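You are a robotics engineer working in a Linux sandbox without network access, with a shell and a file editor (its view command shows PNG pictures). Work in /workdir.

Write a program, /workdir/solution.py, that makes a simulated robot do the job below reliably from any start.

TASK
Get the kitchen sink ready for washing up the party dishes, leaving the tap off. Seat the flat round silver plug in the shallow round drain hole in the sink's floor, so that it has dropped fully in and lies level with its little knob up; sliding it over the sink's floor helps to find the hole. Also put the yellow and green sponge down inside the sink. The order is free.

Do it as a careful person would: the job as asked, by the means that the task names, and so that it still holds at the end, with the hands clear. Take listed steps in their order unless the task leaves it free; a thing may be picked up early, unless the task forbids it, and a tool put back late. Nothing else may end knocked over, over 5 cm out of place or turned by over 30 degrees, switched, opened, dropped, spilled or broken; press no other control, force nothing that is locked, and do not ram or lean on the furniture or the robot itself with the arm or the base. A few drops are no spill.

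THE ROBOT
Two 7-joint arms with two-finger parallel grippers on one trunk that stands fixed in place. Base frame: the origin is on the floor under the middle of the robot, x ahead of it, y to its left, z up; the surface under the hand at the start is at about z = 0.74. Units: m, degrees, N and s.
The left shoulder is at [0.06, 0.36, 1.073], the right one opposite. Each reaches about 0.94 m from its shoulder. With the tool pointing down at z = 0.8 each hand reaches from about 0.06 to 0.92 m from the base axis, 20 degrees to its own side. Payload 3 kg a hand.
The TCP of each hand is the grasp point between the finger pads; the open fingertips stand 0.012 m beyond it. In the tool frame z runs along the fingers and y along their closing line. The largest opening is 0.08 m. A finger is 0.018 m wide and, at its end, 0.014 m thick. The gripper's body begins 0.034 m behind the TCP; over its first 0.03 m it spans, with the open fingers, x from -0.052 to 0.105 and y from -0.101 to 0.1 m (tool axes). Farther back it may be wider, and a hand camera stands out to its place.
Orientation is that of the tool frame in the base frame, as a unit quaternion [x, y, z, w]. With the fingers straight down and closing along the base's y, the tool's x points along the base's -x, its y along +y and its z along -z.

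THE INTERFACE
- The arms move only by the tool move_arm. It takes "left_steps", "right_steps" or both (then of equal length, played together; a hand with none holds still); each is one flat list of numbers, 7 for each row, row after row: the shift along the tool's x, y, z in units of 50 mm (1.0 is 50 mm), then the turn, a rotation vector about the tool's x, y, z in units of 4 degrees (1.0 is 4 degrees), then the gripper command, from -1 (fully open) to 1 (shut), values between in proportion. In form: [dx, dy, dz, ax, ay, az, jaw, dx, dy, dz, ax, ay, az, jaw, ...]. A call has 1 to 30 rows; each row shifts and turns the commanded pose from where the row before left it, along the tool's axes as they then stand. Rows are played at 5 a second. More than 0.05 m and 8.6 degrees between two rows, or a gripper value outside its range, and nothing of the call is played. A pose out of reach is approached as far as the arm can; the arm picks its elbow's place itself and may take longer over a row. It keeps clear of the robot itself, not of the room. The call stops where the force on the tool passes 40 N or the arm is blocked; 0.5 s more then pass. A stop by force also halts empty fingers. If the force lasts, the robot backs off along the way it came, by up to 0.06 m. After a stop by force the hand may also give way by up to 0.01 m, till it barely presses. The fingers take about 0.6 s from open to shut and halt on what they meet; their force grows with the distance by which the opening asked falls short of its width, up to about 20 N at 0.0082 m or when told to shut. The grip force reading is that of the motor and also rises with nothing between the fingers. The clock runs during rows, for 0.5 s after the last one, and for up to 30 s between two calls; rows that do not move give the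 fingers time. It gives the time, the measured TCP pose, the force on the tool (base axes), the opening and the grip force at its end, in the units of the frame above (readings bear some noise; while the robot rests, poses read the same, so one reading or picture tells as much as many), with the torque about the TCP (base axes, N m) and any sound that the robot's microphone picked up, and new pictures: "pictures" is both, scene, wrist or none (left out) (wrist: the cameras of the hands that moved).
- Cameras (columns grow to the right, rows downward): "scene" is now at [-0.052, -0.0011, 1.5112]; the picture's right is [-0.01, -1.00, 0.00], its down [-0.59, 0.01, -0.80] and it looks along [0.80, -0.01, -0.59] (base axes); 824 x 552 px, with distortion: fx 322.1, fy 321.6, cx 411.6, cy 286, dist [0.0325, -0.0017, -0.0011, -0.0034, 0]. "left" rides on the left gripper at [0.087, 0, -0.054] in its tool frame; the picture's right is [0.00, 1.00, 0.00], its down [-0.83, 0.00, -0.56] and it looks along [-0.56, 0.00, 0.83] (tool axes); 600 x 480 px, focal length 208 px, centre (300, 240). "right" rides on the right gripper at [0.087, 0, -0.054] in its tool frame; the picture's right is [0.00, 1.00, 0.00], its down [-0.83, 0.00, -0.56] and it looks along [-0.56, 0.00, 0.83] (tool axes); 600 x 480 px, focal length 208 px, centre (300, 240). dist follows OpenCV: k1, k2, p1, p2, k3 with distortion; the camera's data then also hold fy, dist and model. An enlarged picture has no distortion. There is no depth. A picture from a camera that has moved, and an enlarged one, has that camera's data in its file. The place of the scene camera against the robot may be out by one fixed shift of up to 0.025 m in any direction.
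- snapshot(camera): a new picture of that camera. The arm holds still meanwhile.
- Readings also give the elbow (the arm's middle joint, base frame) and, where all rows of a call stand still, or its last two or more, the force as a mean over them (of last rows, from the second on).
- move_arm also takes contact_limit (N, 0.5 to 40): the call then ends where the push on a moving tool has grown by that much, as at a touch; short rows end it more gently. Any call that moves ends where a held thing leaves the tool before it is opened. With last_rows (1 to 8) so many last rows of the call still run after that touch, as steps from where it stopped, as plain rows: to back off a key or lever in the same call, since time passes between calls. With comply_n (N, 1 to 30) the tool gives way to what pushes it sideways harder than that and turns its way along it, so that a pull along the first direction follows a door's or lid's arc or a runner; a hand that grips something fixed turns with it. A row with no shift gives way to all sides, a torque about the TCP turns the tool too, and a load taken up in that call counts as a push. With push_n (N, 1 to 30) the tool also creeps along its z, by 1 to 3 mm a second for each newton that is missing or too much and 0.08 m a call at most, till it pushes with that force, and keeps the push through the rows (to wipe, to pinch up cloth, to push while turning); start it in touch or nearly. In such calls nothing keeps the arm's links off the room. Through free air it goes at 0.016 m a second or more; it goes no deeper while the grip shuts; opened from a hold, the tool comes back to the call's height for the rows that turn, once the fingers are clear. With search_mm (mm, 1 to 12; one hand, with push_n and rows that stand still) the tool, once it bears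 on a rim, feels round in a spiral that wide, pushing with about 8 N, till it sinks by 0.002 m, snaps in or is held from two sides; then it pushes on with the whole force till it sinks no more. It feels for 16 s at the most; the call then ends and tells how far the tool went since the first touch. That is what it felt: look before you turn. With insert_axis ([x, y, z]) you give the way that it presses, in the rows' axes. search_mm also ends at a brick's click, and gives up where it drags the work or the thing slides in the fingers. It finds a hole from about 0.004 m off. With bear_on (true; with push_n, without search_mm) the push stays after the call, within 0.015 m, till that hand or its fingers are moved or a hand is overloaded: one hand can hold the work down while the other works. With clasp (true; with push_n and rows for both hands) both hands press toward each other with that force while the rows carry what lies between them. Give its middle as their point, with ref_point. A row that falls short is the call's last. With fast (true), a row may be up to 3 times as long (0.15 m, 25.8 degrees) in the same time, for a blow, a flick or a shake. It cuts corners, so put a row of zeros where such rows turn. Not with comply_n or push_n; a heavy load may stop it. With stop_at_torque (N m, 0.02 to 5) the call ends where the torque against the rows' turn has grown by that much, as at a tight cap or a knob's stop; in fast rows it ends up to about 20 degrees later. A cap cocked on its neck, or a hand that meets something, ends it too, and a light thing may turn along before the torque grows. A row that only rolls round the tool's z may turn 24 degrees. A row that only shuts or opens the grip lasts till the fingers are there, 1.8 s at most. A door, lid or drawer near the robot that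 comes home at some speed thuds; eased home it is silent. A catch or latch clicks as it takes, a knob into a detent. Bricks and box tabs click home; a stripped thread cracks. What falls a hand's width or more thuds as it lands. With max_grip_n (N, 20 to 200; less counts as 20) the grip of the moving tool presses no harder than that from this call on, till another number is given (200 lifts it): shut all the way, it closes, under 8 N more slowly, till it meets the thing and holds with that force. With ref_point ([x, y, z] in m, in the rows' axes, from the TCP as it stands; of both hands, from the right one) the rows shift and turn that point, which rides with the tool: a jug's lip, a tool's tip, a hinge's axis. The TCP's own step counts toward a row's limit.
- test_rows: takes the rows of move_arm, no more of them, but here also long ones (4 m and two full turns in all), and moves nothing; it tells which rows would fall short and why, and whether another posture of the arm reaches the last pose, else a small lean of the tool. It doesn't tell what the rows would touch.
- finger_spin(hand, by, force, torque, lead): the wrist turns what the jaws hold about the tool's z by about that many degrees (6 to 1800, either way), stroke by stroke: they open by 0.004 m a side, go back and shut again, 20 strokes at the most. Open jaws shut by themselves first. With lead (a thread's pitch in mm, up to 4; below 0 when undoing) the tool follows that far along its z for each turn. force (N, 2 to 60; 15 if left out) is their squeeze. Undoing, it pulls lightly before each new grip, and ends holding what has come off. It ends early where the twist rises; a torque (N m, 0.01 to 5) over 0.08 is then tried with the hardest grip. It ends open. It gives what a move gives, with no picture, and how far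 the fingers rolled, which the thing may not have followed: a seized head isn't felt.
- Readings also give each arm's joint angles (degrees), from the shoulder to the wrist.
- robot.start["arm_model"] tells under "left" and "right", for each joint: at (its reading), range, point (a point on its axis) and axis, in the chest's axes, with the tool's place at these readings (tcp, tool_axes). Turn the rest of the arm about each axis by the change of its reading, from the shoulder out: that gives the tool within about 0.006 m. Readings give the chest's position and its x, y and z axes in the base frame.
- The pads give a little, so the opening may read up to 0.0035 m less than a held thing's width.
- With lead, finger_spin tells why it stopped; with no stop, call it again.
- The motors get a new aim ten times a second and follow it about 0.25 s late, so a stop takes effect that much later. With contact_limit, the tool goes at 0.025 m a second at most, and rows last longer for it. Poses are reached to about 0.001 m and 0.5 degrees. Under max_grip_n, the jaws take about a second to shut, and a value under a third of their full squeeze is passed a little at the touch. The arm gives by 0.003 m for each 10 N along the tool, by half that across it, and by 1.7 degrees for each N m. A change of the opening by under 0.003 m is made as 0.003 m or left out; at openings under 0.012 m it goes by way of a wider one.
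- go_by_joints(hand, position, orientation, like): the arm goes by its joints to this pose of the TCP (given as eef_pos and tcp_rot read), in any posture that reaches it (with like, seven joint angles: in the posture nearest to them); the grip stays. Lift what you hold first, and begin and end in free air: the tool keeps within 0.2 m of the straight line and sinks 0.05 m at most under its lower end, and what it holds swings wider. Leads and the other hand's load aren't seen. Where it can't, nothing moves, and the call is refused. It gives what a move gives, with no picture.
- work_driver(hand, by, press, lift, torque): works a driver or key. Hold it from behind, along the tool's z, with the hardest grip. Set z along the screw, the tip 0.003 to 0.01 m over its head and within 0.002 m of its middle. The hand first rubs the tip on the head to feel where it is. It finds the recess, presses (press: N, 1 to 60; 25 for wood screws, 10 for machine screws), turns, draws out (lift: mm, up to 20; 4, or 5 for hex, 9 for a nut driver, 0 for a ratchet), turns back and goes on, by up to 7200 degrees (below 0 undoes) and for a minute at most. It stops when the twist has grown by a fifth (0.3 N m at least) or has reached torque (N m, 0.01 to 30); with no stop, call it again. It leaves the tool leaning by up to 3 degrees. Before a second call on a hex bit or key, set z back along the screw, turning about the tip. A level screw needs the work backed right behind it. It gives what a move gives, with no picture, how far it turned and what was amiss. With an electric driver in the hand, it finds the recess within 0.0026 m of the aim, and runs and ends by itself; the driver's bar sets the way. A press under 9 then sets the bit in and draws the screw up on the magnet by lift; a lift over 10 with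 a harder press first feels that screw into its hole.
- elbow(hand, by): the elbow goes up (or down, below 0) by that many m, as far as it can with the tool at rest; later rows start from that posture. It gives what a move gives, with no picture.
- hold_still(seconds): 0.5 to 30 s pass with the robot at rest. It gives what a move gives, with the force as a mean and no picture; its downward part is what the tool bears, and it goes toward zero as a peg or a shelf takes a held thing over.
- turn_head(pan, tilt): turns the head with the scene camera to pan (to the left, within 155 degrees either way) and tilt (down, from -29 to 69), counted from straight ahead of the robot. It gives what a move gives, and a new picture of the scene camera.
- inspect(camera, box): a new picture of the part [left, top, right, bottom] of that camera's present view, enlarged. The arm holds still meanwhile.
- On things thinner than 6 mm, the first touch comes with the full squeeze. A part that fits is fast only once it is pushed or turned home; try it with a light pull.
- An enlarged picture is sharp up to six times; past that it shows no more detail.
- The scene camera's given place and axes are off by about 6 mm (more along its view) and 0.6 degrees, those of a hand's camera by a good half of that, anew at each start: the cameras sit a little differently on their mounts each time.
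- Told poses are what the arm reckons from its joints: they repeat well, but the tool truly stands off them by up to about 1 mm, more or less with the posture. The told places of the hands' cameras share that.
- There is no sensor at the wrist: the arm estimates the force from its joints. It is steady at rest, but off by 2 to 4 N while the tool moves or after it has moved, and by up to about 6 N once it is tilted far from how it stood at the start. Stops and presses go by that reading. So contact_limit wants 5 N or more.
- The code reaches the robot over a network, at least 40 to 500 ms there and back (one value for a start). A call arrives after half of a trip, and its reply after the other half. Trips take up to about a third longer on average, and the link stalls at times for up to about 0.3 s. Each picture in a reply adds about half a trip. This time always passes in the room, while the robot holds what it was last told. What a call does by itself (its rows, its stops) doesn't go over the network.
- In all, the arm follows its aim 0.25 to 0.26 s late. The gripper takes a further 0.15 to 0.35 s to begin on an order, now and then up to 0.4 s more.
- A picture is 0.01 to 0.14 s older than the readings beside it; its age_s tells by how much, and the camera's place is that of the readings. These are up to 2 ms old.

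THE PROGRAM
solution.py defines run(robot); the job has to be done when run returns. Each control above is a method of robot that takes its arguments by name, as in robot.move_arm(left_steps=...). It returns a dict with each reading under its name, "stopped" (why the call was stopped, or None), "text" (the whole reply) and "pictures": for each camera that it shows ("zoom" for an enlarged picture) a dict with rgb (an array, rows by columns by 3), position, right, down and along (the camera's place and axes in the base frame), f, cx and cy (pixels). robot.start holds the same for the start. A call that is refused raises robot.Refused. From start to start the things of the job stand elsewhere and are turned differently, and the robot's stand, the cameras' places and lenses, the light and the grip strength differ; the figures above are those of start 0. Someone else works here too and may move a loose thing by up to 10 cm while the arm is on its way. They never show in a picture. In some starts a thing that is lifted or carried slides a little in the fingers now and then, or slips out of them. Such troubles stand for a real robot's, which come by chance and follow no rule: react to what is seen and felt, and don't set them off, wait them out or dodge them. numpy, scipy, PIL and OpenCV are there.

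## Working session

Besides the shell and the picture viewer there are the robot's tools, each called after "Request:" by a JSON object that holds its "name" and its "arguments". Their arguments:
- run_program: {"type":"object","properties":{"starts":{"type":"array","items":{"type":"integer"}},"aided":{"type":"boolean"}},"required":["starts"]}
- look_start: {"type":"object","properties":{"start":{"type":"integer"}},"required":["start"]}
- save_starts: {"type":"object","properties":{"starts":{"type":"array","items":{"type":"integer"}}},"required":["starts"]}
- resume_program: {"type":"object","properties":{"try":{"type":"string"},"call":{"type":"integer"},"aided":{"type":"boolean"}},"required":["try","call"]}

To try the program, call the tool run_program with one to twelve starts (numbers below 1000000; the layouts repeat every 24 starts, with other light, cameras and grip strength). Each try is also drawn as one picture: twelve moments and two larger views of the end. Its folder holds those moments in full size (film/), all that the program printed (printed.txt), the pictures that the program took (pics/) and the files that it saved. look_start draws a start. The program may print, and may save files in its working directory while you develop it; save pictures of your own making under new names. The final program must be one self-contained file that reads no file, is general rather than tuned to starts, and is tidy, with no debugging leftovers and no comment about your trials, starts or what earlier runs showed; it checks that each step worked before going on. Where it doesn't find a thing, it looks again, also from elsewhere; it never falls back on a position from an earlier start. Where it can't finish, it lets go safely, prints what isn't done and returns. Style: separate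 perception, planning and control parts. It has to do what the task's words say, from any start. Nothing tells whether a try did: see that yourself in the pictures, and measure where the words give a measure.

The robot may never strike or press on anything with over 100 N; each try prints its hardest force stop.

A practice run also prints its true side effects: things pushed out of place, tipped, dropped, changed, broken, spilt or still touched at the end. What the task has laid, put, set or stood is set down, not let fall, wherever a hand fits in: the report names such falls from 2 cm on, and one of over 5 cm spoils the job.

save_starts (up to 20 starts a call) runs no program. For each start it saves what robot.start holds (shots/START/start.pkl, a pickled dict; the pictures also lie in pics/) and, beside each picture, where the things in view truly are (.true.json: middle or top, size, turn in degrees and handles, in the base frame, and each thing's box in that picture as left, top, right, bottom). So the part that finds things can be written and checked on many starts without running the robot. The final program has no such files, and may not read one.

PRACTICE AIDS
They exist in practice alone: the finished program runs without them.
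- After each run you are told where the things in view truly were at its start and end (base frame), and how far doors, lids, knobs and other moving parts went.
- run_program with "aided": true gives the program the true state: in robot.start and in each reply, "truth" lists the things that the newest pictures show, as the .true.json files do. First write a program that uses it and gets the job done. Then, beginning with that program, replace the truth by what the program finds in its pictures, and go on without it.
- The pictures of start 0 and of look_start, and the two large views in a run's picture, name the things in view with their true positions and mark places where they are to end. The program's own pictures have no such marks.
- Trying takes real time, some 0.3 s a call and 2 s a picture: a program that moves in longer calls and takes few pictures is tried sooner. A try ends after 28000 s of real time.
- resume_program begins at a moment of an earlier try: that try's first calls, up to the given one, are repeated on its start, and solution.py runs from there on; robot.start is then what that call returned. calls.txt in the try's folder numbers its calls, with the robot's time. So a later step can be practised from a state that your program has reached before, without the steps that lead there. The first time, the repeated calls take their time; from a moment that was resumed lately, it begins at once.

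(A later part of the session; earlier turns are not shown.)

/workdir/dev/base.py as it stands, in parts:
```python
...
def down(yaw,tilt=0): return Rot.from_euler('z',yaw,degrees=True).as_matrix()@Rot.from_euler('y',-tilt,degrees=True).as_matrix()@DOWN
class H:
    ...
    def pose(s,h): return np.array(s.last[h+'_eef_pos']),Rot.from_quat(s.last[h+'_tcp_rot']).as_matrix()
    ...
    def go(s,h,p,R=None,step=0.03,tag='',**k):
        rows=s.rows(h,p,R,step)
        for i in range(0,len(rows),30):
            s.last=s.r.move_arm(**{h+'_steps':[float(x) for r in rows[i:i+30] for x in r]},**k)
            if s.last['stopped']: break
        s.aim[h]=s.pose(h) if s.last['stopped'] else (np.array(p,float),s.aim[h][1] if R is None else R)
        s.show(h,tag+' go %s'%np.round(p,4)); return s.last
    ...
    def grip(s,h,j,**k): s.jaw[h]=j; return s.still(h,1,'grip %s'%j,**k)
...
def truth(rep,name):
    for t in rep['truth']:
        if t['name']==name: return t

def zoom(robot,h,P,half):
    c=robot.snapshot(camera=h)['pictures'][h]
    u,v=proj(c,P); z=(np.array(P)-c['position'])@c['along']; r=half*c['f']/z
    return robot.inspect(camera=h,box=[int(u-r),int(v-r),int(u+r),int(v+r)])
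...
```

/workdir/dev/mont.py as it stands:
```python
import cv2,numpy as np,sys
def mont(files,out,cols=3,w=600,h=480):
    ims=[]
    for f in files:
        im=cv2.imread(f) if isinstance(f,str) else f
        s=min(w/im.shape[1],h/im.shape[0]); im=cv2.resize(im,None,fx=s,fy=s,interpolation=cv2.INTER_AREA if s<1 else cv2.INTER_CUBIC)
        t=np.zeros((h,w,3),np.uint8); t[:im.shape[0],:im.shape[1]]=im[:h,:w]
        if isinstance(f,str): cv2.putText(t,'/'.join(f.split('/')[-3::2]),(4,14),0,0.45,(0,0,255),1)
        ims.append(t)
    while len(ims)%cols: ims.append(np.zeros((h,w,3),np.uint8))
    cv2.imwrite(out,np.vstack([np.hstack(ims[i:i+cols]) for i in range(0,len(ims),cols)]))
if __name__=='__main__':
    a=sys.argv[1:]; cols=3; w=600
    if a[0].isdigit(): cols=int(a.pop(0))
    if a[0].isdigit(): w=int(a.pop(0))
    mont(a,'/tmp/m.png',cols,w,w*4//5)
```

```bash
cd /workdir; head -c 5500 runs/*_start18/printed.txt | cut -c1-420
```

```text
 go [0.38 0.42 1.28] t 2.9 [0.38, 0.4201, 1.2801] [-0.001, 1.0, 0.0, -0.001] F [-0.2, -1.2, 1.2] w 0.0799 0.1 
 go [ 0.6435 -0.1503  1.1   ] t 6.7 [0.6436, -0.1508, 1.1008] [0.82, -0.573, 0.0, 0.0] F [0.0, 1.7, -2.7] w 0.0799 0.1 
 go [ 0.7188 -0.1233  1.05  ] t 9.9 [0.7193, -0.1231, 1.0507] [0.985, 0.172, -0.001, 0.001] F [-0.3, 1.6, -3.0] w 0.0799 0.0 
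[6.5, 29.6, 17.4, 81.1, -9.1, 70.7, -175.1]
0 0.79 every row is in reach ['stopped', 'text', 'every row is in reach', 'truth', 'pictures']
0 0.8 every row is in reach ['stopped', 'text', 'every row is in reach', 'truth', 'pictures']
0 0.81 right hand would fall short: row 4 (row 4: the arm is stretched; short by 0.009 m and 0.0 degrees; no clear posture reaches the last pose from here; it does with the tool turned by [27.0, -13.0, 0.0] degrees about the base axes) ['stopped', 'text', 'right hand would fall short', 'truth', 'pictures']
20 0.86 every row is in reach 
20 0.87 every row is in reach 
30 0.89 every row is in reach 
40 0.9 every row is in reach 
40 0.91 every row is in reach 
45 0.915 every row is in reach 
45 0.925 every row is in reach 
50 0.92 every row is in reach 
50 0.925 every row is in reach 
55 0.925 every row is in reach 
55 0.93 every row is in reach 
 go [ 0.8882 -0.0624  1.    ] t 13.7 [0.8884, -0.0626, 1.0001] [0.893, 0.154, 0.417, -0.073] F [-0.7, 0.3, -3.1] w 0.0799 0.1 
[12.5, 51.9, 8.5, 70.9, -21.5, 7.9, -164.9]
 go [ 0.9117 -0.0539  0.955 ] t 16.8 [0.912, -0.0545, 0.9546] [0.893, 0.154, 0.417, -0.073] F [-0.5, 0.0, -3.3] w 0.0799 0.0 
[14.3, 62.8, 7.7, 57.9, -17.9, 9.8, -168.6]
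   PLUG ([0.931, -0.047, 0.923], 0, [0.91, 0.937], [[0.931, -0.047, 0.932]], [0.068, 0.068, 0.027])
 go [ 0.931 -0.047  0.933] t 19.6 [0.9319, -0.0472, 0.9331] [0.893, 0.153, 0.417, -0.073] F [-0.2, 0.4, -2.5] w 0.0799 0.1 
[15.3, 74.9, 9.8, 39.0, -16.7, 16.7, -172.2] [0.3711, -0.2599, 1.0769]
   PLUG ([0.931, -0.047, 0.923], 0, [0.91, 0.937], [[0.931, -0.047, 0.932]], [0.068, 0.068, 0.027])
grip 1 t 21.3 [0.9314, -0.0465, 0.9328] [0.893, 0.153, 0.417, -0.072] F [-0.3, 1.2, -3.6] w 0.0197 24.8 
   PLUG ([0.931, -0.046, 0.924], 0, [0.91, 0.937], [[0.931, -0.046, 0.933]], [0.068, 0.068, 0.027])
 go [ 0.9028 -0.0571  0.948 ] t 23.5 [0.9034, -0.0569, 0.9478] [0.893, 0.154, 0.417, -0.073] F [2.1, -0.1, -2.6] w 0.019 25.5 
   PLUG ([0.909, -0.055, 0.924], 0, [0.91, 0.937], [[0.909, -0.055, 0.933]], [0.068, 0.068, 0.027])
 go [0.72  0.    0.948] t 26.1 [0.7207, 0.0005, 0.9483] [0.893, 0.153, 0.416, -0.073] F [-0.2, 0.5, -4.8] w 0.019 25.0 
   PLUG ([0.726, 0.002, 0.924], 0, [0.91, 0.938], [[0.726, 0.002, 0.933]], [0.068, 0.068, 0.027])
 go [0.72 0.   0.92] t 27.3 [0.7202, 0.0008, 0.9476] [0.893, 0.153, 0.417, -0.073] F [1.0, -1.1, -1.6] w 0.019 25.1 stopped in row 3 (right hand): the force on the tool changed by as muc
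   PLUG ([0.726, 0.003, 0.924], 0, [0.91, 0.937], [[0.726, 0.003, 0.933]], [0.068, 0.068, 0.027])
grip -1 t 29.1 [0.7202, 0.0008, 0.9476] [0.893, 0.154, 0.417, -0.074] F [1.3, -1.0, -1.8] w 0.0799 0.0 
 go [0.69 0.   1.  ] t 31.1 [0.6902, 0.0001, 0.9991] [0.894, 0.157, 0.414, -0.072] F [-1.4, 1.8, -1.5] w 0.0799 0.0 
   PLUG ([0.726, 0.003, 0.923], 0, [0.91, 0.937], [[0.726, 0.003, 0.932]], [0.068, 0.068, 0.027])
 go [0.726 0.003 1.   ] t 33.5 [0.7256, 0.0035, 0.9996] [0.985, 0.173, -0.002, -0.001] F [-1.0, -0.8, -2.8] w 0.0799 0.0 
grip 0 t 34.6 [0.7261, 0.0035, 0.9999] [0.985, 0.173, -0.002, -0.001] F [-0.7, 1.9, -1.1] w 0.0401 0.1 
 go [0.726 0.003 0.94 ] t 35.8 [0.7258, 0.003, 0.9405] [0.985, 0.173, -0.002, -0.001] F [-0.1, -0.1, -2.3] w 0.0401 0.1 
 go [0.726 0.003 0.92 ] t 37.6 [0.726, 0.0027, 0.9295] [0.985, 0.173, -0.002, -0.001] F [-2.5, -0.1, -1.6] w 0.0401 0.2 stopped in row 6 (right hand): the force on the tool changed by as muc
   PLUG ([0.726, 0.003, 0.923], 0, [0.91, 0.937], [[0.726, 0.003, 0.932]], [0.068, 0.068, 0.027])
 go [0.726 0.003 0.96 ] t 38.6 [0.7256, 0.0036, 0.9608] [0.985, 0.173, 0.003, -0.001] F [0.5, 1.3, -3.5] w 0.0401 0.0 
grip 1 t 40.0 [0.7257, 0.0037, 0.9595] [0.985, 0.173, 0.002, 0.0] F [0.0, -0.3, -2.6] w 0.0 19.3 
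 go [ 0.7015 -0.0058  0.945 ] t 41.1 [0.701, -0.0056, 0.9454] [0.985, 0.173, 0.003, -0.001] F [-1.0, 1.3, -1.8] w 0.0 19.9 
 go [ 0.7015 -0.0058  0.92  ] t 43.3 [0.7015, -0.0054, 0.9297] [0.985, 0.173, 0.002, 0.0] F [0.2, -0.1, -0.3] w 0.0 20.2 stopped in row 8 (right hand): the force on the tool changed by as muc
   PLUG ([0.723, 0.002, 0.923], 0, [0.91, 0.937], [[0.723, 0.002, 0.932]], [0.068, 0.068, 0.027])
 go [ 0.645  -0.0257  0.9297] t 46.5 [0.6472, -0.025, 0.9297] [0.985, 0.172, 0.003, -0.001] F [5.6, 4.1, 2.6] w 0.0 19.2 
   PLUG ([0.677, -0.015, 0.924], 0, [0.91, 0.937], [[0.677, -0.015, 0.933]], [0.068, 0.068, 0.027])
 go [ 0.645  -0.0257  1.0297] t 48.0 [0.6441, -0.0258, 1.025] [0.985, 0.172, -0.003, 0.005] F [-0.7, 1.2, -3.2] w 0.0 19.7 
   PLUG ([0.676, -0.015, 0.923], 0, [0.91, 0.937], [[0.676, -0.015, 0.932]], [0.068, 0.068, 0.027])
```

```bash
cd /workdir; P=runs/009_start18/pics; ls $P | grep png | tr '\n' ' '; python3 dev/mont.py 3 560 $P/*_zoom.png $(ls $P/*_right.png | sed -n '2p;6p;7p') runs/007_start13/pics/*zoom.png
```

```text
000_left.png 000_right.png 000_scene.png 019_right.png 019_scene.png 020_right.png 020_scene.png 021_right.png 021_scene.png 022_scene.png 023_zoom.png 025_right.png 026_zoom.png 027_right.png 028_right.png 030_right.png 030_scene.png 032_right.png 037_right.png 042_right.png 043_right.png 045_right.png 
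```

View /tmp/m.png

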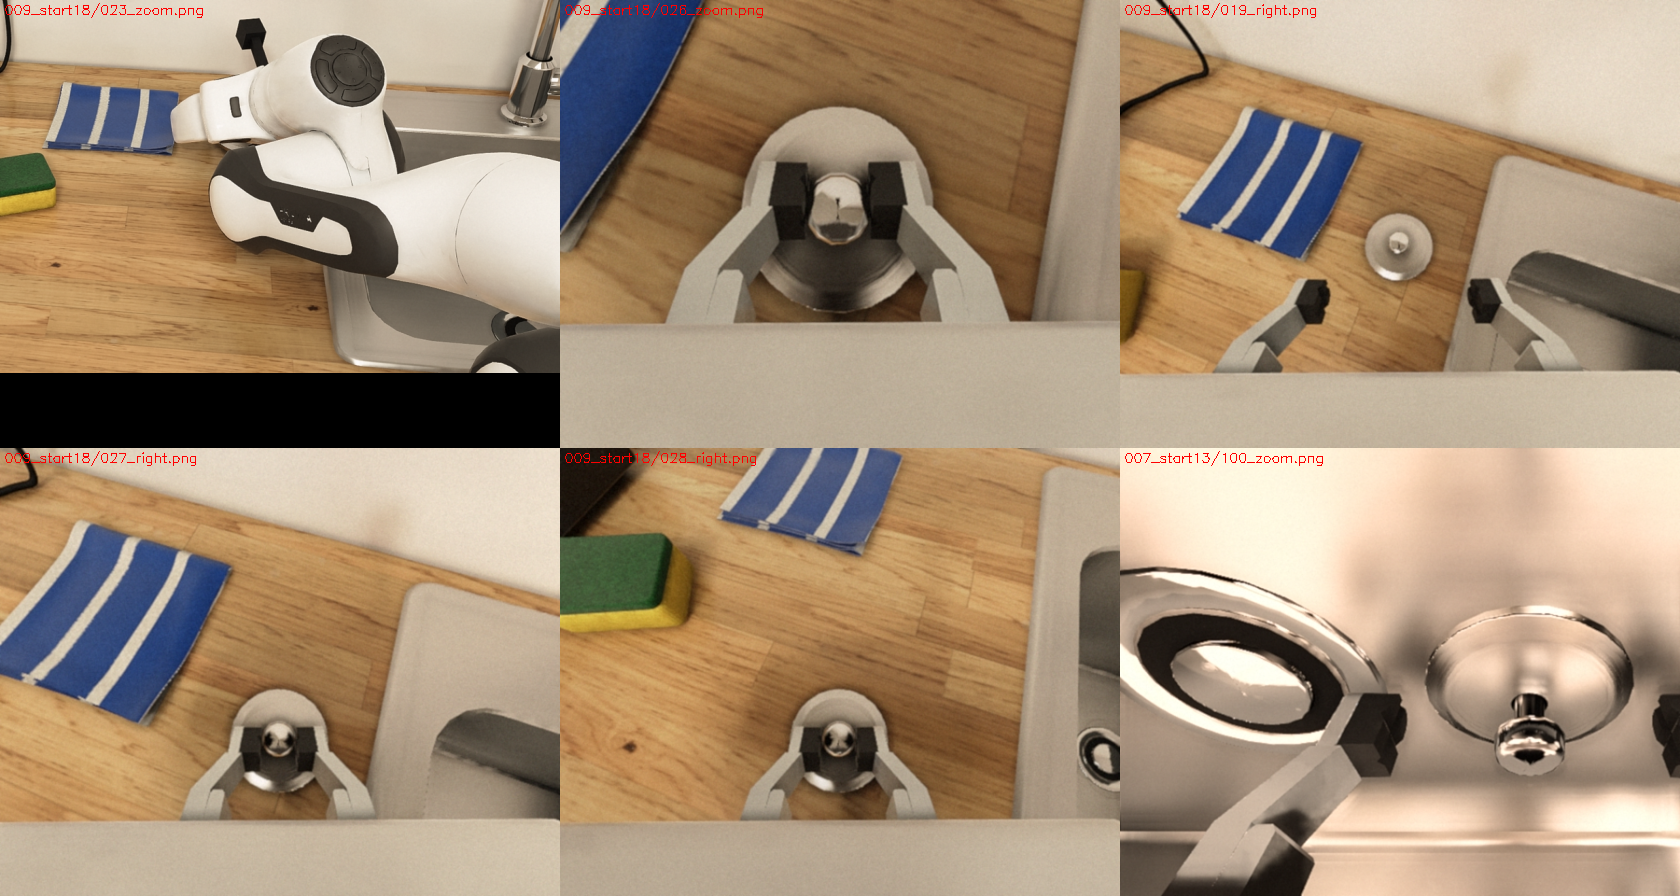

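```bash
cd /workdir; cat > dev/col.py <<'E'
import pickle,json,cv2,numpy as np,glob,os
def project(c,P):
    d=P-c['position']; z=d@c['along']; x=d@c['right']/z; y=d@c['down']/z
    if 'dist' in c:
        k1,k2,p1,p2,k3=c['dist']; r=x*x+y*y; g=1+k1*r+k2*r*r+k3*r**3
        x,y=x*g+2*p1*x*y+p2*(r+2*x*x), y*g+p1*(r+2*y*y)+2*p2*x*y
    return c['cx']+c['f']*x, c['cy']+c.get('fy',c['f'])*y
def samp(c,P,r=1):
    u,v=project(c,np.array(P,float)); u=int(round(u)); v=int(round(v))
    if not(r<=u<c['rgb'].shape[1]-r and r<=v<c['rgb'].shape[0]-r): return None
    return c['rgb'][v-r:v+r+1,u-r:u+r+1].reshape(-1,3).astype(float).mean(0)
def hs(p):
    if p is None: return '     -     '
    h=cv2.cvtColor(np.float32([[p/255]]),cv2.COLOR_RGB2HSV)[0,0]; return '%3d/%.2f/%3d'%(h[0],h[1],h[2]*255)
outs=[]
for i in sorted(map(int,os.listdir('shots'))):
    s=pickle.load(open(f'shots/{i}/start.pkl','rb'))
    T={}
    for c in ['scene','left','right']:
        for t in json.load(open(f'shots/{i}/pics/000_{c}.true.json'))['things']: T[t['name']]=t
    p=np.array(T['plug']['centre']); sp=np.array(T['sponge']['centre']); k=np.array(T['sink bowl inside']['top']); a=np.radians(T['sink bowl inside']['yaw']+90)
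    U=np.array([np.cos(a),np.sin(a),0]); V=np.array([-U[1],U[0],0]); k[2]=0.91
    for cn in ('scene','left'):
        c=s['pictures'][cn]
        print(i,cn[0],'wood',hs(samp(c,k-0.27*U+0.35*V,3)),'plug',hs(samp(c,p+[0,0.02,-0.008])),hs(samp(c,p+[0,-0.02,-0.008])),'green',hs(samp(c,sp+[0,0,0.016])),'rim',hs(samp(c,k+0.24*V)),'wall',hs(samp(c,k+0.3*U+0.4*V+[0,0,0.05],2)),'max',c['rgb'].max(), 'cam',np.round(c['f']),end=' | ' if cn=='scene' else '\n')
    c=s['pictures']['scene']
    u,v=np.meshgrid(np.arange(0.4,-0.4,-0.004),np.arange(0.95,-0.55,-0.004),indexing='ij')
    X,Y=project(c,k+u[...,None]*U+v[...,None]*V)
    outs.append(cv2.remap(c['rgb'],X.astype('f4'),Y.astype('f4'),cv2.INTER_LINEAR)[...,::-1])
cv2.imwrite('/tmp/m.png',np.vstack([np.hstack(outs[i:i+4]) for i in range(0,28,4)]))
E
python3 dev/col.py | sed 's/ max [0-9]* cam [0-9.]*//g' | cut -c1-230 | head -28
```

```text
0 s wood  29/0.47/152 plug  31/0.08/148  29/0.23/136 green 127/0.42/ 59 rim  34/0.08/100 wall  30/0.07/215 | 0 l wood  32/0.46/151 plug  32/0.03/164  30/0.03/153 green 131/0.57/ 55 rim  33/0.03/142 wall   1/0.01/201
1 s wood  31/0.59/154 plug  33/0.37/124  35/0.27/123 green 103/0.48/ 50 rim  36/0.26/145 wall  35/0.27/144 | 1 l wood  35/0.51/210 plug  35/0.23/196  33/0.25/186 green 111/0.51/ 79 rim  36/0.19/210 wall  35/0.17/224
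2 s wood  31/0.50/159 plug  32/0.36/136  40/0.14/147 green 118/0.44/ 57 rim  39/0.14/154 wall  41/0.08/229 | 2 l wood  33/0.52/122 plug  52/0.09/122  50/0.07/126 green 127/0.58/ 44 rim  59/0.05/146 wall  81/0.03/201
3 s wood  30/0.49/170 plug  36/0.12/154  32/0.49/134 green 117/0.36/ 67 rim  32/0.17/ 63 wall  34/0.03/238 | 3 l wood  32/0.51/190 plug  33/0.11/189  36/0.12/173 green 120/0.40/ 72 rim  38/0.11/175 wall  33/0.12/214
4 s wood  31/0.52/158 plug  34/0.19/131  35/0.19/125 green 107/0.42/ 44 rim  35/0.18/143 wall  30/0.19/170 | 4 l wood  33/0.49/214 plug  44/0.12/179  42/0.12/178 green 121/0.48/ 57 rim  40/0.12/186 wall  39/0.12/224
5 s wood  32/0.54/164 plug  37/0.20/165  35/0.32/121 green 111/0.44/ 57 rim  41/0.18/151 wall  37/0.18/193 | 5 l wood  32/0.57/204 plug  36/0.24/198  38/0.25/167 green 111/0.56/ 61 rim  35/0.24/178 wall  37/0.20/235
6 s wood  29/0.67/165 plug  32/0.29/172  31/0.30/165 green 104/0.52/ 58 rim  31/0.30/161 wall  30/0.31/178 | 6 l wood  32/0.60/159 plug  34/0.21/158  37/0.24/141 green 115/0.57/ 53 rim  37/0.22/146 wall  33/0.23/178
7 s wood  29/0.57/155 plug  30/0.22/172  32/0.24/147 green 110/0.50/ 46 rim  31/0.21/178 wall  32/0.17/205 | 7 l wood  30/0.57/192 plug  32/0.21/207  31/0.24/168 green 115/0.57/ 58 rim  30/0.21/200 wall  36/0.10/225
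8 s wood  33/0.45/166 plug  31/0.36/121  31/0.44/109 green 107/0.52/ 65 rim  49/0.05/159 wall  40/0.06/187 | 8 l wood  31/0.48/189 plug  32/0.08/194  31/0.08/177 green 128/0.57/ 63 rim  31/0.08/157 wall  31/0.06/216
9 s wood  29/0.58/151 plug  30/0.59/112  28/0.59/110 green 108/0.50/ 45 rim  33/0.26/141 wall  34/0.23/167 | 9 l wood  32/0.54/154 plug  41/0.12/166  43/0.12/156 green 122/0.55/ 42 rim  41/0.13/150 wall  46/0.10/202
10 s wood  29/0.54/174 plug  33/0.18/172  28/0.40/119 green 115/0.45/ 66 rim  31/0.17/171 wall  29/0.19/184 | 10 l wood  29/0.57/195 plug  29/0.20/179  28/0.23/169 green 120/0.53/ 57 rim  28/0.22/166 wall  27/0.23/204
11 s wood  31/0.49/159 plug  32/0.32/130  31/0.19/135 green 123/0.45/ 55 rim  30/0.11/151 wall  28/0.10/184 | 11 l wood  32/0.49/192 plug  37/0.08/175  37/0.09/167 green 127/0.57/ 58 rim  39/0.07/176 wall  38/0.06/217
12 s wood  30/0.44/155 plug  27/0.12/135  26/0.07/135 green 126/0.35/ 54 rim  18/0.07/141 wall  21/0.08/165 | 12 l wood  31/0.41/176 plug  23/0.07/129  22/0.06/113 green 131/0.55/ 58 rim 351/0.03/149 wall   2/0.02/191
13 s wood  32/0.49/180 plug  32/0.49/168  33/0.16/124 green 123/0.44/ 65 rim  34/0.15/166 wall  35/0.10/210 | 13 l wood  59/0.25/254 plug 120/0.00/255  90/0.00/254 green 121/0.51/139 rim 149/0.00/254 wall  59/0.00/254
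14 s wood  29/0.50/145 plug  30/0.13/136  32/0.12/113 green 119/0.38/ 55 rim  30/0.12/131 wall  27/0.11/167 | 14 l wood  31/0.46/213 plug  34/0.11/169  32/0.14/136 green 125/0.53/ 73 rim  35/0.10/177 wall  34/0.07/238
15 s wood  32/0.48/173 plug  35/0.25/159  39/0.13/137 green 120/0.38/ 58 rim  39/0.12/160 wall  40/0.10/213 | 15 l wood  32/0.52/165 plug  36/0.14/147  34/0.16/131 green 121/0.55/ 49 rim  34/0.12/153 wall  39/0.08/201
16 s wood  33/0.60/154 plug  28/0.50/163  28/0.18/144 green 126/0.45/ 73 rim  26/0.10/176 wall  25/0.09/208 | 16 l wood      -      plug  29/0.08/188  24/0.07/159 green      -      rim      -      wall  24/0.04/151
17 s wood  31/0.46/136 plug  32/0.27/103  30/0.48/112 green 131/0.50/ 48 rim  51/0.04/128 wall  37/0.07/145 | 17 l wood  32/0.49/181 plug  44/0.06/192  48/0.06/187 green 127/0.54/ 60 rim  40/0.06/181 wall  38/0.07/234
18 s wood  31/0.55/170 plug  32/0.50/136  31/0.52/155 green  60/0.69/ 72 rim  35/0.20/160 wall  32/0.21/196 | 18 l wood  35/0.50/227 plug  36/0.19/225  35/0.21/198 green 113/0.50/ 83 rim  34/0.20/206 wall  38/0.11/248
19 s wood  31/0.51/175 plug  36/0.13/160  33/0.46/117 green 120/0.43/ 67 rim  36/0.11/172 wall  33/0.13/192 | 19 l wood  33/0.49/171 plug  44/0.08/182  44/0.09/172 green 122/0.46/ 69 rim  43/0.08/152 wall  48/0.07/193
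20 s wood  28/0.47/183 plug  27/0.29/160  17/0.09/173 green 125/0.37/ 70 rim  13/0.09/190 wall  21/0.08/227 | 20 l wood  28/0.56/184 plug  26/0.21/168  23/0.20/167 green 115/0.51/ 58 rim  24/0.18/177 wall  25/0.17/234
21 s wood  32/0.46/165 plug  44/0.07/143  43/0.08/146 green 125/0.36/ 62 rim  48/0.06/161 wall  39/0.07/196 | 21 l wood  30/0.51/191 plug  31/0.20/144  29/0.16/150 green 117/0.45/ 63 rim  27/0.15/161 wall  30/0.13/225
22 s wood  33/0.49/189 plug  40/0.16/152  38/0.17/162 green 112/0.42/ 62 rim  39/0.15/139 wall  54/0.06/215 | 22 l wood  33/0.49/252 plug  31/0.18/223  29/0.18/226 green 113/0.43/ 86 rim  29/0.22/ 85 wall  38/0.14/253
23 s wood 119/0.47/ 71 plug  27/0.52/139  30/0.19/142 green 116/0.46/ 74 rim  28/0.16/180 wall  32/0.06/235 | 23 l wood 118/0.51/ 83 plug  28/0.19/196  27/0.20/182 green 119/0.53/ 79 rim  29/0.17/203 wall  30/0.16/221
24 s wood  30/0.49/185 plug  31/0.14/177  29/0.50/149 green 114/0.39/ 76 rim  35/0.18/ 45 wall  24/0.16/181 | 24 l wood  31/0.48/239 plug  31/0.12/225  30/0.12/221 green 124/0.52/ 86 rim  31/0.12/219 wall  28/0.13/239
31 s wood  26/0.57/165 plug  22/0.26/142  26/0.57/148 green  75/0.57/ 72 rim  25/0.24/109 wall  24/0.24/179 | 31 l wood  29/0.57/168 plug  33/0.23/159  30/0.27/131 green 115/0.55/ 53 rim  31/0.20/172 wall  28/0.21/192
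42 s wood  31/0.54/164 plug  33/0.22/131  31/0.39/141 green 109/0.42/ 56 rim  33/0.29/ 56 wall  36/0.17/198 | 42 l wood  34/0.54/188 plug  58/0.09/174  41/0.20/163 green 115/0.56/ 53 rim  40/0.21/167 wall  51/0.13/213
55 s wood  30/0.50/151 plug  29/0.46/129  30/0.15/124 green 121/0.45/ 45 rim  33/0.14/149 wall  28/0.14/151 | 55 l wood  32/0.49/186 plug  32/0.16/172  32/0.21/121 green 124/0.56/ 54 rim  32/0.15/168 wall  31/0.12/170
```

View /tmp/m.png

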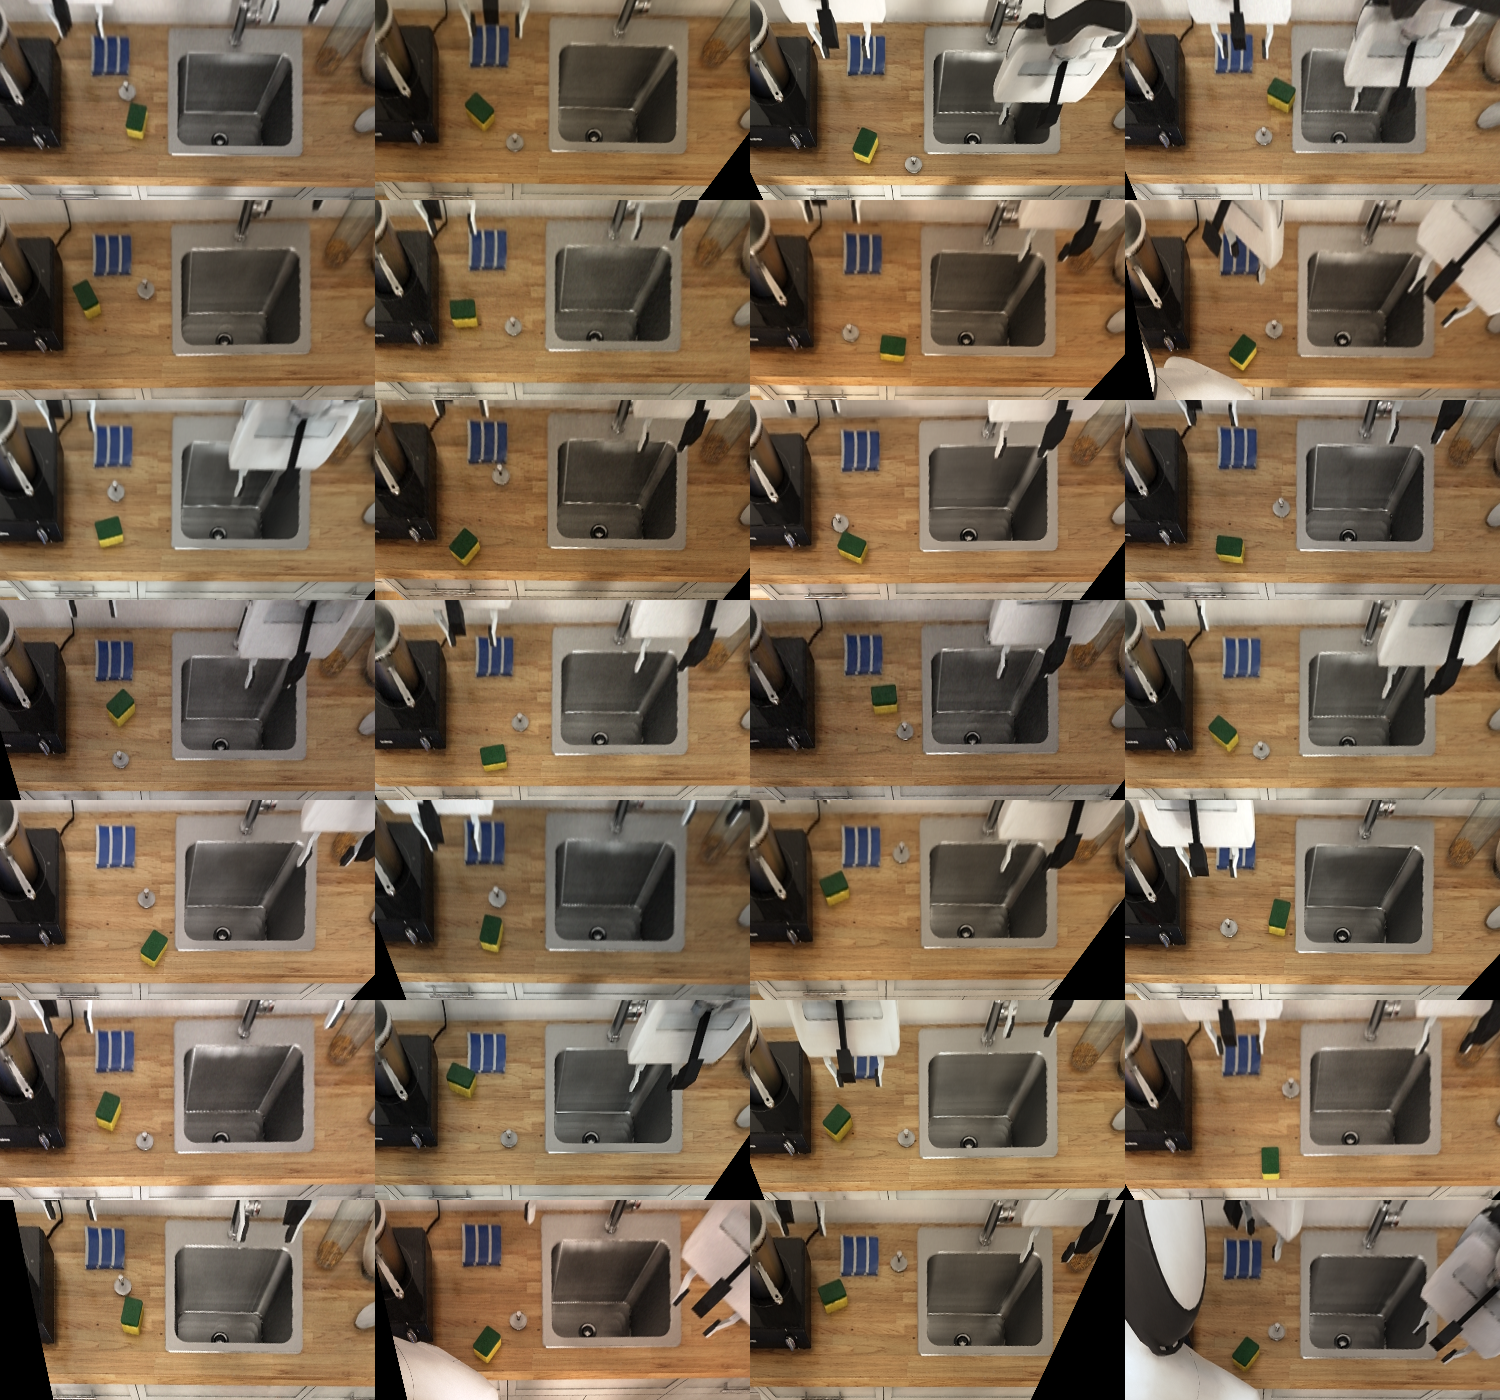

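```bash
cd /workdir; python3 - <<'E'
import cv2,numpy as np,os
ids=sorted(map(int,os.listdir('shots')))
ims=[]
for i in ids:
    for c in('left','right'):
        im=cv2.resize(cv2.imread(f'shots/{i}/pics/000_{c}.png'),(225,180),interpolation=cv2.INTER_AREA); cv2.putText(im,f'{i}{c[0]}',(3,14),0,0.5,(0,0,255),1); ims.append(im)
cv2.imwrite('/tmp/m.png',np.vstack([np.hstack(ims[i:i+8]) for i in range(0,56,8)]))
E
```

```text
(no output)
```

View /tmp/m.png

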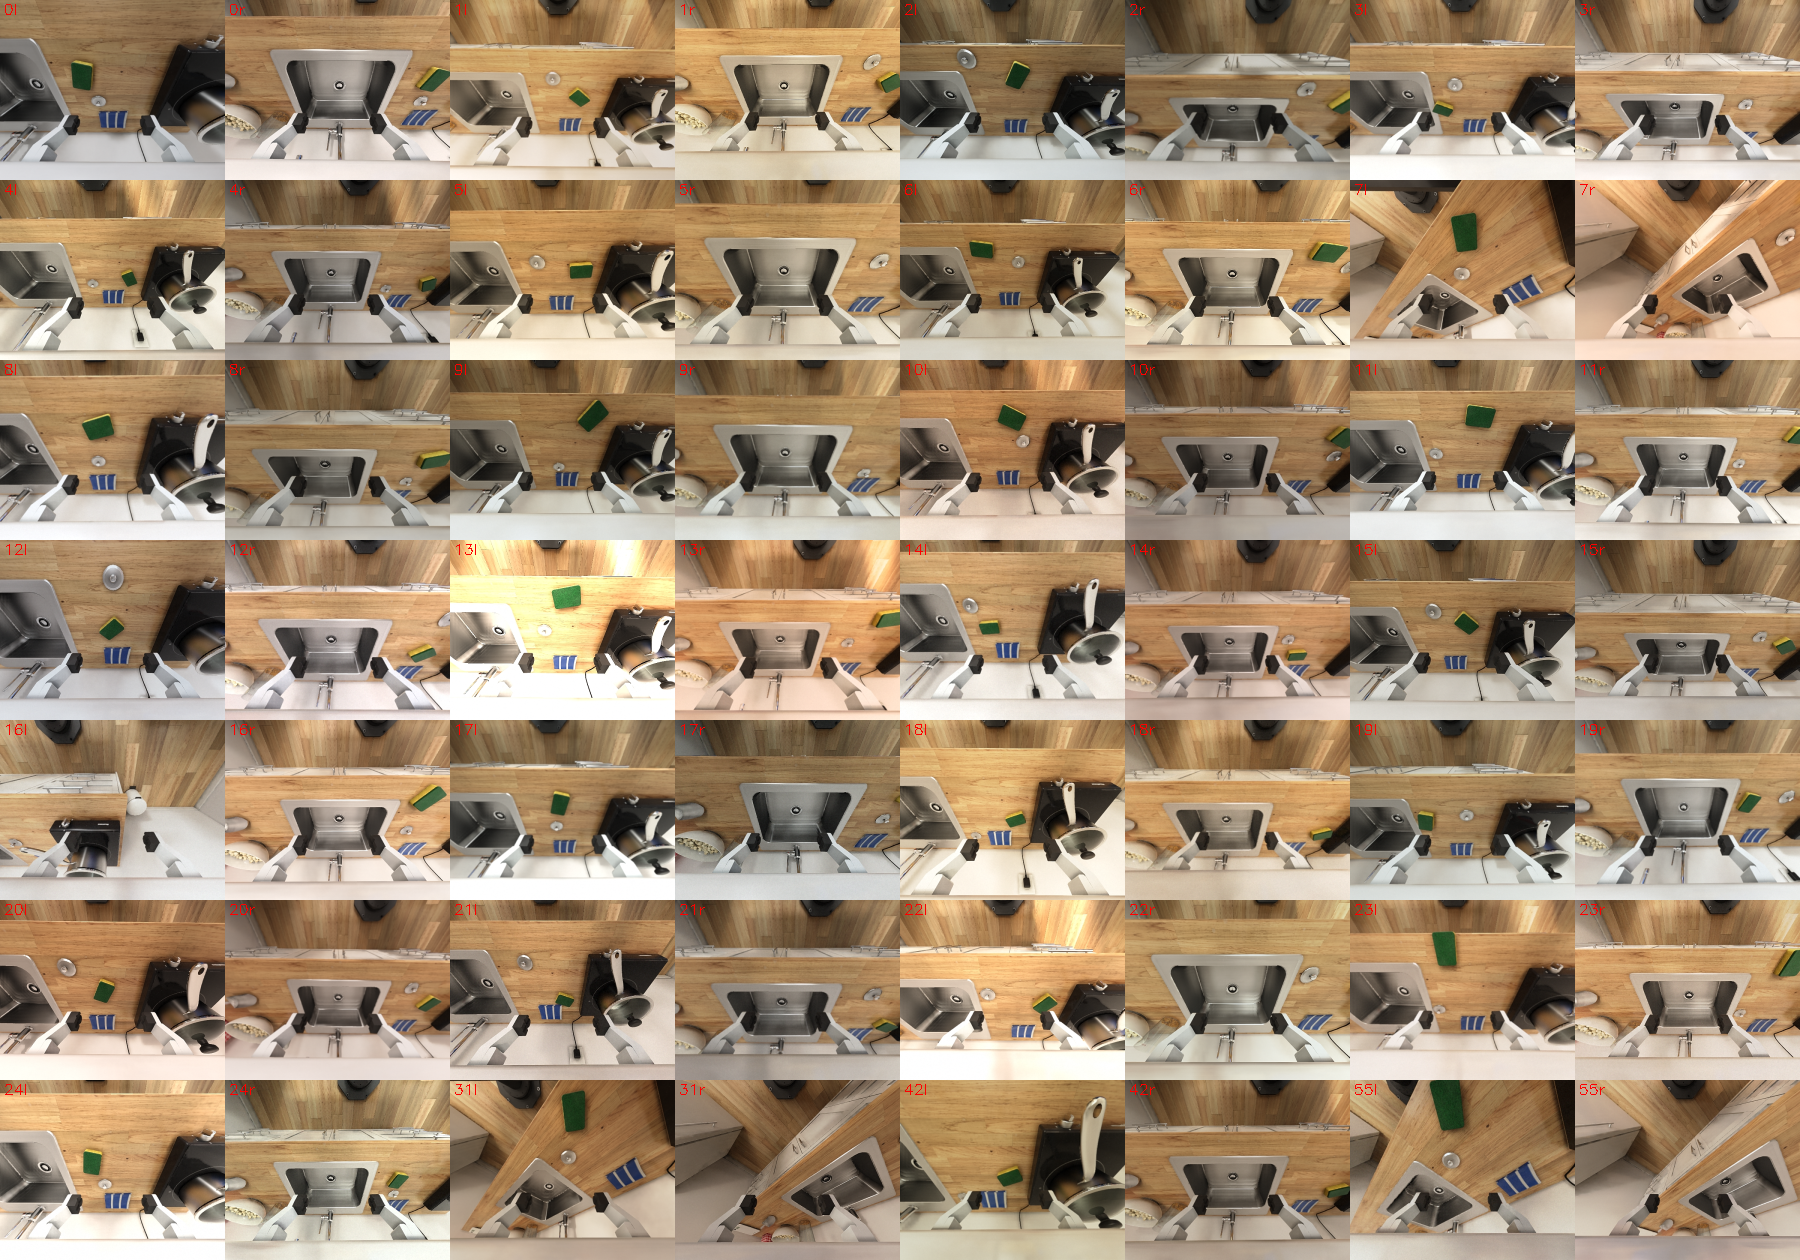

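```bash
cd /workdir; cat dev/base.py > solution.py; cat >> solution.py <<'E'
def sp(rep):
    t=truth(rep,'sponge'); c=np.array(t['corners'])[:,:2]; e=[c[1]-c[0],c[2]-c[1]]; e=max(e,key=np.linalg.norm)
    yaw=(np.degrees(np.arctan2(e[1],e[0]))+90)%180-90
    print('   SPONGE',t['centre'],round(yaw,1),t['top_z']); return np.array(t['centre']),yaw
def run(robot):
    h=H(robot); P,yaw=sp(robot.start); drain=np.array(truth(robot.start,'kitchen sink plug hole')['top'])
    h.go('left',[0.36,0.42,1.27],down(0))
    h.go('right',[P[0],P[1],1.05],down(0),pictures='wrist'); h.grip('right',1)
    h.go('right',[P[0],P[1],0.965],down(0),pictures='wrist'); P,yaw=sp(h.last)
    for press,d in [(0.003,[0.05,0,0]),(0.007,[0,0.05,0])]:
        h.go('right',[P[0],P[1],0.965],down(0))
        h.go('right',[P[0],P[1],0.93],down(0),step=0.003,contact_limit=5,pictures='wrist'); sp(h.last)
        p=h.pose('right')[0]-[0,0,press]
        h.go('right',p,down(0))
        h.go('right',p+d,down(0),step=0.008,pictures='wrist'); sp(h.last)
        h.go('right',p+d+[0,0,0.04],down(0),pictures='wrist'); P,yaw=sp(h.last)
    h.grip('right',-1)
    h.go('right',[P[0],P[1],1.0],down(yaw)); zoom(robot,'right',P,0.08)
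    for z,j in [(0.946,1),(0.928,0.0),(0.928,1)]:
        h.go('right',[P[0],P[1],0.97],down(yaw))
        h.go('right',[P[0],P[1],z],down(yaw),step=0.005,contact_limit=6,pictures='wrist'); sp(h.last)
        h.grip('right',j,pictures='wrist'); sp(h.last)
        h.go('right',[P[0],P[1],z+0.02],down(yaw),step=0.005,pictures='wrist'); sp(h.last)
        if j==1 and z<0.93: break
        h.go('right',[P[0],P[1],z-0.01],down(yaw),step=0.003,contact_limit=5,pictures='wrist'); sp(h.last)
        h.grip('right',-1)
        h.go('right',[P[0],P[1],0.97],down(yaw),pictures='wrist'); P,yaw=sp(h.last)
    h.go('right',[P[0],P[1],0.965],down(yaw))
    h.go('right',[0.80,drain[1]+0.115,0.965],down(90))
    h.go('right',[0.80,drain[1]+0.115,0.785],down(90),pictures='both'); sp(h.last)
    h.go('right',[0.80,drain[1]+0.115,0.745],down(90),step=0.003,contact_limit=5,pictures='both'); sp(h.last)
    zoom(robot,'scene',[0.7,drain[1]+0.1,0.92],0.22)
    h.grip('right',-1)
    h.go('right',[0.80,drain[1]+0.115,0.85],down(90),pictures='wrist'); sp(h.last)
    h.go('right',[0.78,drain[1]+0.115,1.0],down(90),pictures='wrist'); sp(h.last)
E
```

```text
(no output)
```

Request:
{"name": "run_program", "arguments": {"starts": [6], "aided": true}}

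```text
start 6: the program ran to its end; ended at 85 s after 45 calls; force stops 0; side effects: none; picture: runs/010_start6/film.png
truly, at the start (base frame, m): plug middle [0.649, 0.158, 0.923], turned 163.0 degrees; kitchen sink plug hole top [0.823, -0.39, 0.74], turned -90.0 degrees; sponge middle [0.575, -0.008, 0.926]; sink bowl inside top [0.793, -0.39, 0.74], turned -90.0 degrees; induction plate heat dial middle [0.577, 0.36, 0.947], turned to 210.0 degrees (shut 210.0, open 0.0); saucepan lid middle [0.773, 0.44, 1.09], turned -150.0 degrees; saucepan middle [0.701, 0.398, 1.024], turned -150.0 degrees
truly, at the end (base frame, m): plug middle [0.649, 0.158, 0.923], turned 163.0 degrees; kitchen sink plug hole top [0.823, -0.39, 0.74], turned -90.0 degrees; sponge middle [0.799, -0.275, 0.756]; sink bowl inside top [0.793, -0.39, 0.74], turned -90.0 degrees; tap lever middle [1.028, -0.45, 0.982], turned to 0.0 degrees (shut 0.0, open 40.0); tap spout middle [0.989, -0.457, 1.182], turned to 60.0 degrees (shut 0.0, open 60.0); induction plate heat dial middle [0.577, 0.36, 0.947], turned to 210.0 degrees (shut 210.0, open 0.0); dish cloth middle [0.958, 0.11, 0.913], its own corners [[0.882, 0.187, 0.911], [0.881, 0.18, 0.913], [0.885, 0.181, 0.914], [0.889, 0.184, 0.916]], 27% lying open
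truly, parts that move: induction plate heat dial turns from 210 (shut) to 0 (open) degrees: 210 at the start, 210 to 210 on the way, 210 at the end; top left drawer slides from 0 (shut) to 475 (open) mm: 0 at the start, 0 to 0 on the way, 0 at the end; second left drawer slides from 0 (shut) to 475 (open) mm: 0 at the start, 0 to 0 on the way, 0 at the end; tap lever turns from 0 (shut) to 40 (open) degrees: 0 at the start, 0 to 0 on the way, 0 at the end; tap spout turns from 0 (shut) to 60 (open) degrees: 60 at the start, 60 to 60 on the way, 60 at the end; left sink cupboard door turns from 0 (shut) to 94 (open) degrees: 0 at the start, 0 to 0 on the way, 0 at the end
 
   SPONGE [0.629, 0.036, 0.926] 77.1 0.942
grip 0.0 t 51.6 [0.6291, 0.036, 0.9268] [-0.624, 0.782, 0.001, -0.001] F [1.2, -0.6, 2.1] w 0.0418 6.4 
   SPONGE [0.629, 0.036, 0.927] 76.8 0.944
 go [0.629 0.036 0.948] t 53.5 [0.6291, 0.0358, 0.9473] [-0.623, 0.782, 0.001, 0.0] F [2.1, -0.2, 0.0] w 0.0418 7.1 
   SPONGE [0.629, 0.036, 0.947] 76.6 0.964
 go [0.629 0.036 0.918] t 56.4 [0.6286, 0.0366, 0.9261] [-0.624, 0.781, 0.001, -0.001] F [1.2, 0.5, 2.2] w 0.0418 6.3 stopped in row 10 (right hand): the force on the tool changed by as mu
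   SPONGE [0.629, 0.037, 0.927] 77.3 0.943
grip -1 t 58.4 [0.6287, 0.0366, 0.9261] [-0.624, 0.781, 0.001, -0.001] F [1.3, 0.6, 1.5] w 0.08 0.1 
 go [0.629 0.036 0.97 ] t 59.6 [0.6297, 0.0349, 0.9698] [-0.623, 0.782, 0.001, -0.001] F [0.6, 1.5, -0.9] w 0.08 0.0 
   SPONGE [0.628, 0.037, 0.926] 77.1 0.942
 go [0.628 0.037 0.97 ] t 60.7 [0.6282, 0.0365, 0.9698] [-0.624, 0.782, 0.001, 0.0] F [0.6, 0.6, -0.7] w 0.08 0.1 
 go [0.628 0.037 0.928] t 63.3 [0.6277, 0.0371, 0.9277] [-0.624, 0.782, 0.001, 0.0] F [-0.1, 0.6, 2.2] w 0.08 0.0 
   SPONGE [0.628, 0.037, 0.926] 77.1 0.942
grip 1 t 66.3 [0.6277, 0.0371, 0.9278] [-0.624, 0.782, 0.001, 0.0] F [-0.1, 0.6, 2.3] w 0.0192 27.8 
   SPONGE [0.628, 0.037, 0.928] 76.6 0.946
 go [0.628 0.037 0.948] t 68.2 [0.6285, 0.0364, 0.948] [-0.624, 0.782, 0.001, 0.0] F [0.0, 1.3, -0.1] w 0.0183 32.0 
   SPONGE [0.628, 0.036, 0.948] 77.3 0.966
 go [0.628 0.037 0.965] t 69.3 [0.6284, 0.036, 0.9636] [-0.624, 0.782, 0.001, -0.002] F [2.6, 0.8, 0.2] w 0.0183 32.0 
 go [ 0.8   -0.275  0.965] t 72.5 [0.7998, -0.2757, 0.9633] [-0.704, 0.71, 0.002, 0.0] F [-0.1, 0.5, 1.0] w 0.0183 31.4 
 go [ 0.8   -0.275  0.785] t 74.7 [0.7995, -0.2752, 0.7833] [0.707, -0.707, -0.001, 0.0] F [0.4, 0.4, 1.5] w 0.0183 31.9 
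   SPONGE [0.799, -0.275, 0.783] 89.3 0.801
 go [ 0.8   -0.275  0.745] t 78.1 [0.8001, -0.2749, 0.7569] [0.707, -0.707, -0.001, 0.0] F [2.1, 1.3, 0.8] w 0.0183 31.6 stopped in row 12 (right hand): the force on the tool changed by as mu
   SPONGE [0.8, -0.275, 0.757] -90.0 0.776
grip -1 t 81.1 [0.7998, -0.2747, 0.7557] [0.707, -0.707, -0.002, 0.001] F [-0.3, 0.8, 0.2] w 0.08 0.2 
 go [ 0.8   -0.275  0.85 ] t 82.7 [0.7988, -0.2752, 0.849] [0.707, -0.707, -0.002, 0.001] F [0.0, -1.0, 0.1] w 0.08 0.1 
   SPONGE [0.799, -0.275, 0.756] -90.0 0.772
 go [ 0.78  -0.275  1.   ] t 84.8 [0.7797, -0.2757, 0.9993] [0.707, -0.707, -0.002, 0.001] F [0.7, 0.1, -0.7] w 0.08 0.1 
   SPONGE [0.799, -0.275, 0.756] -90.0 0.772
```

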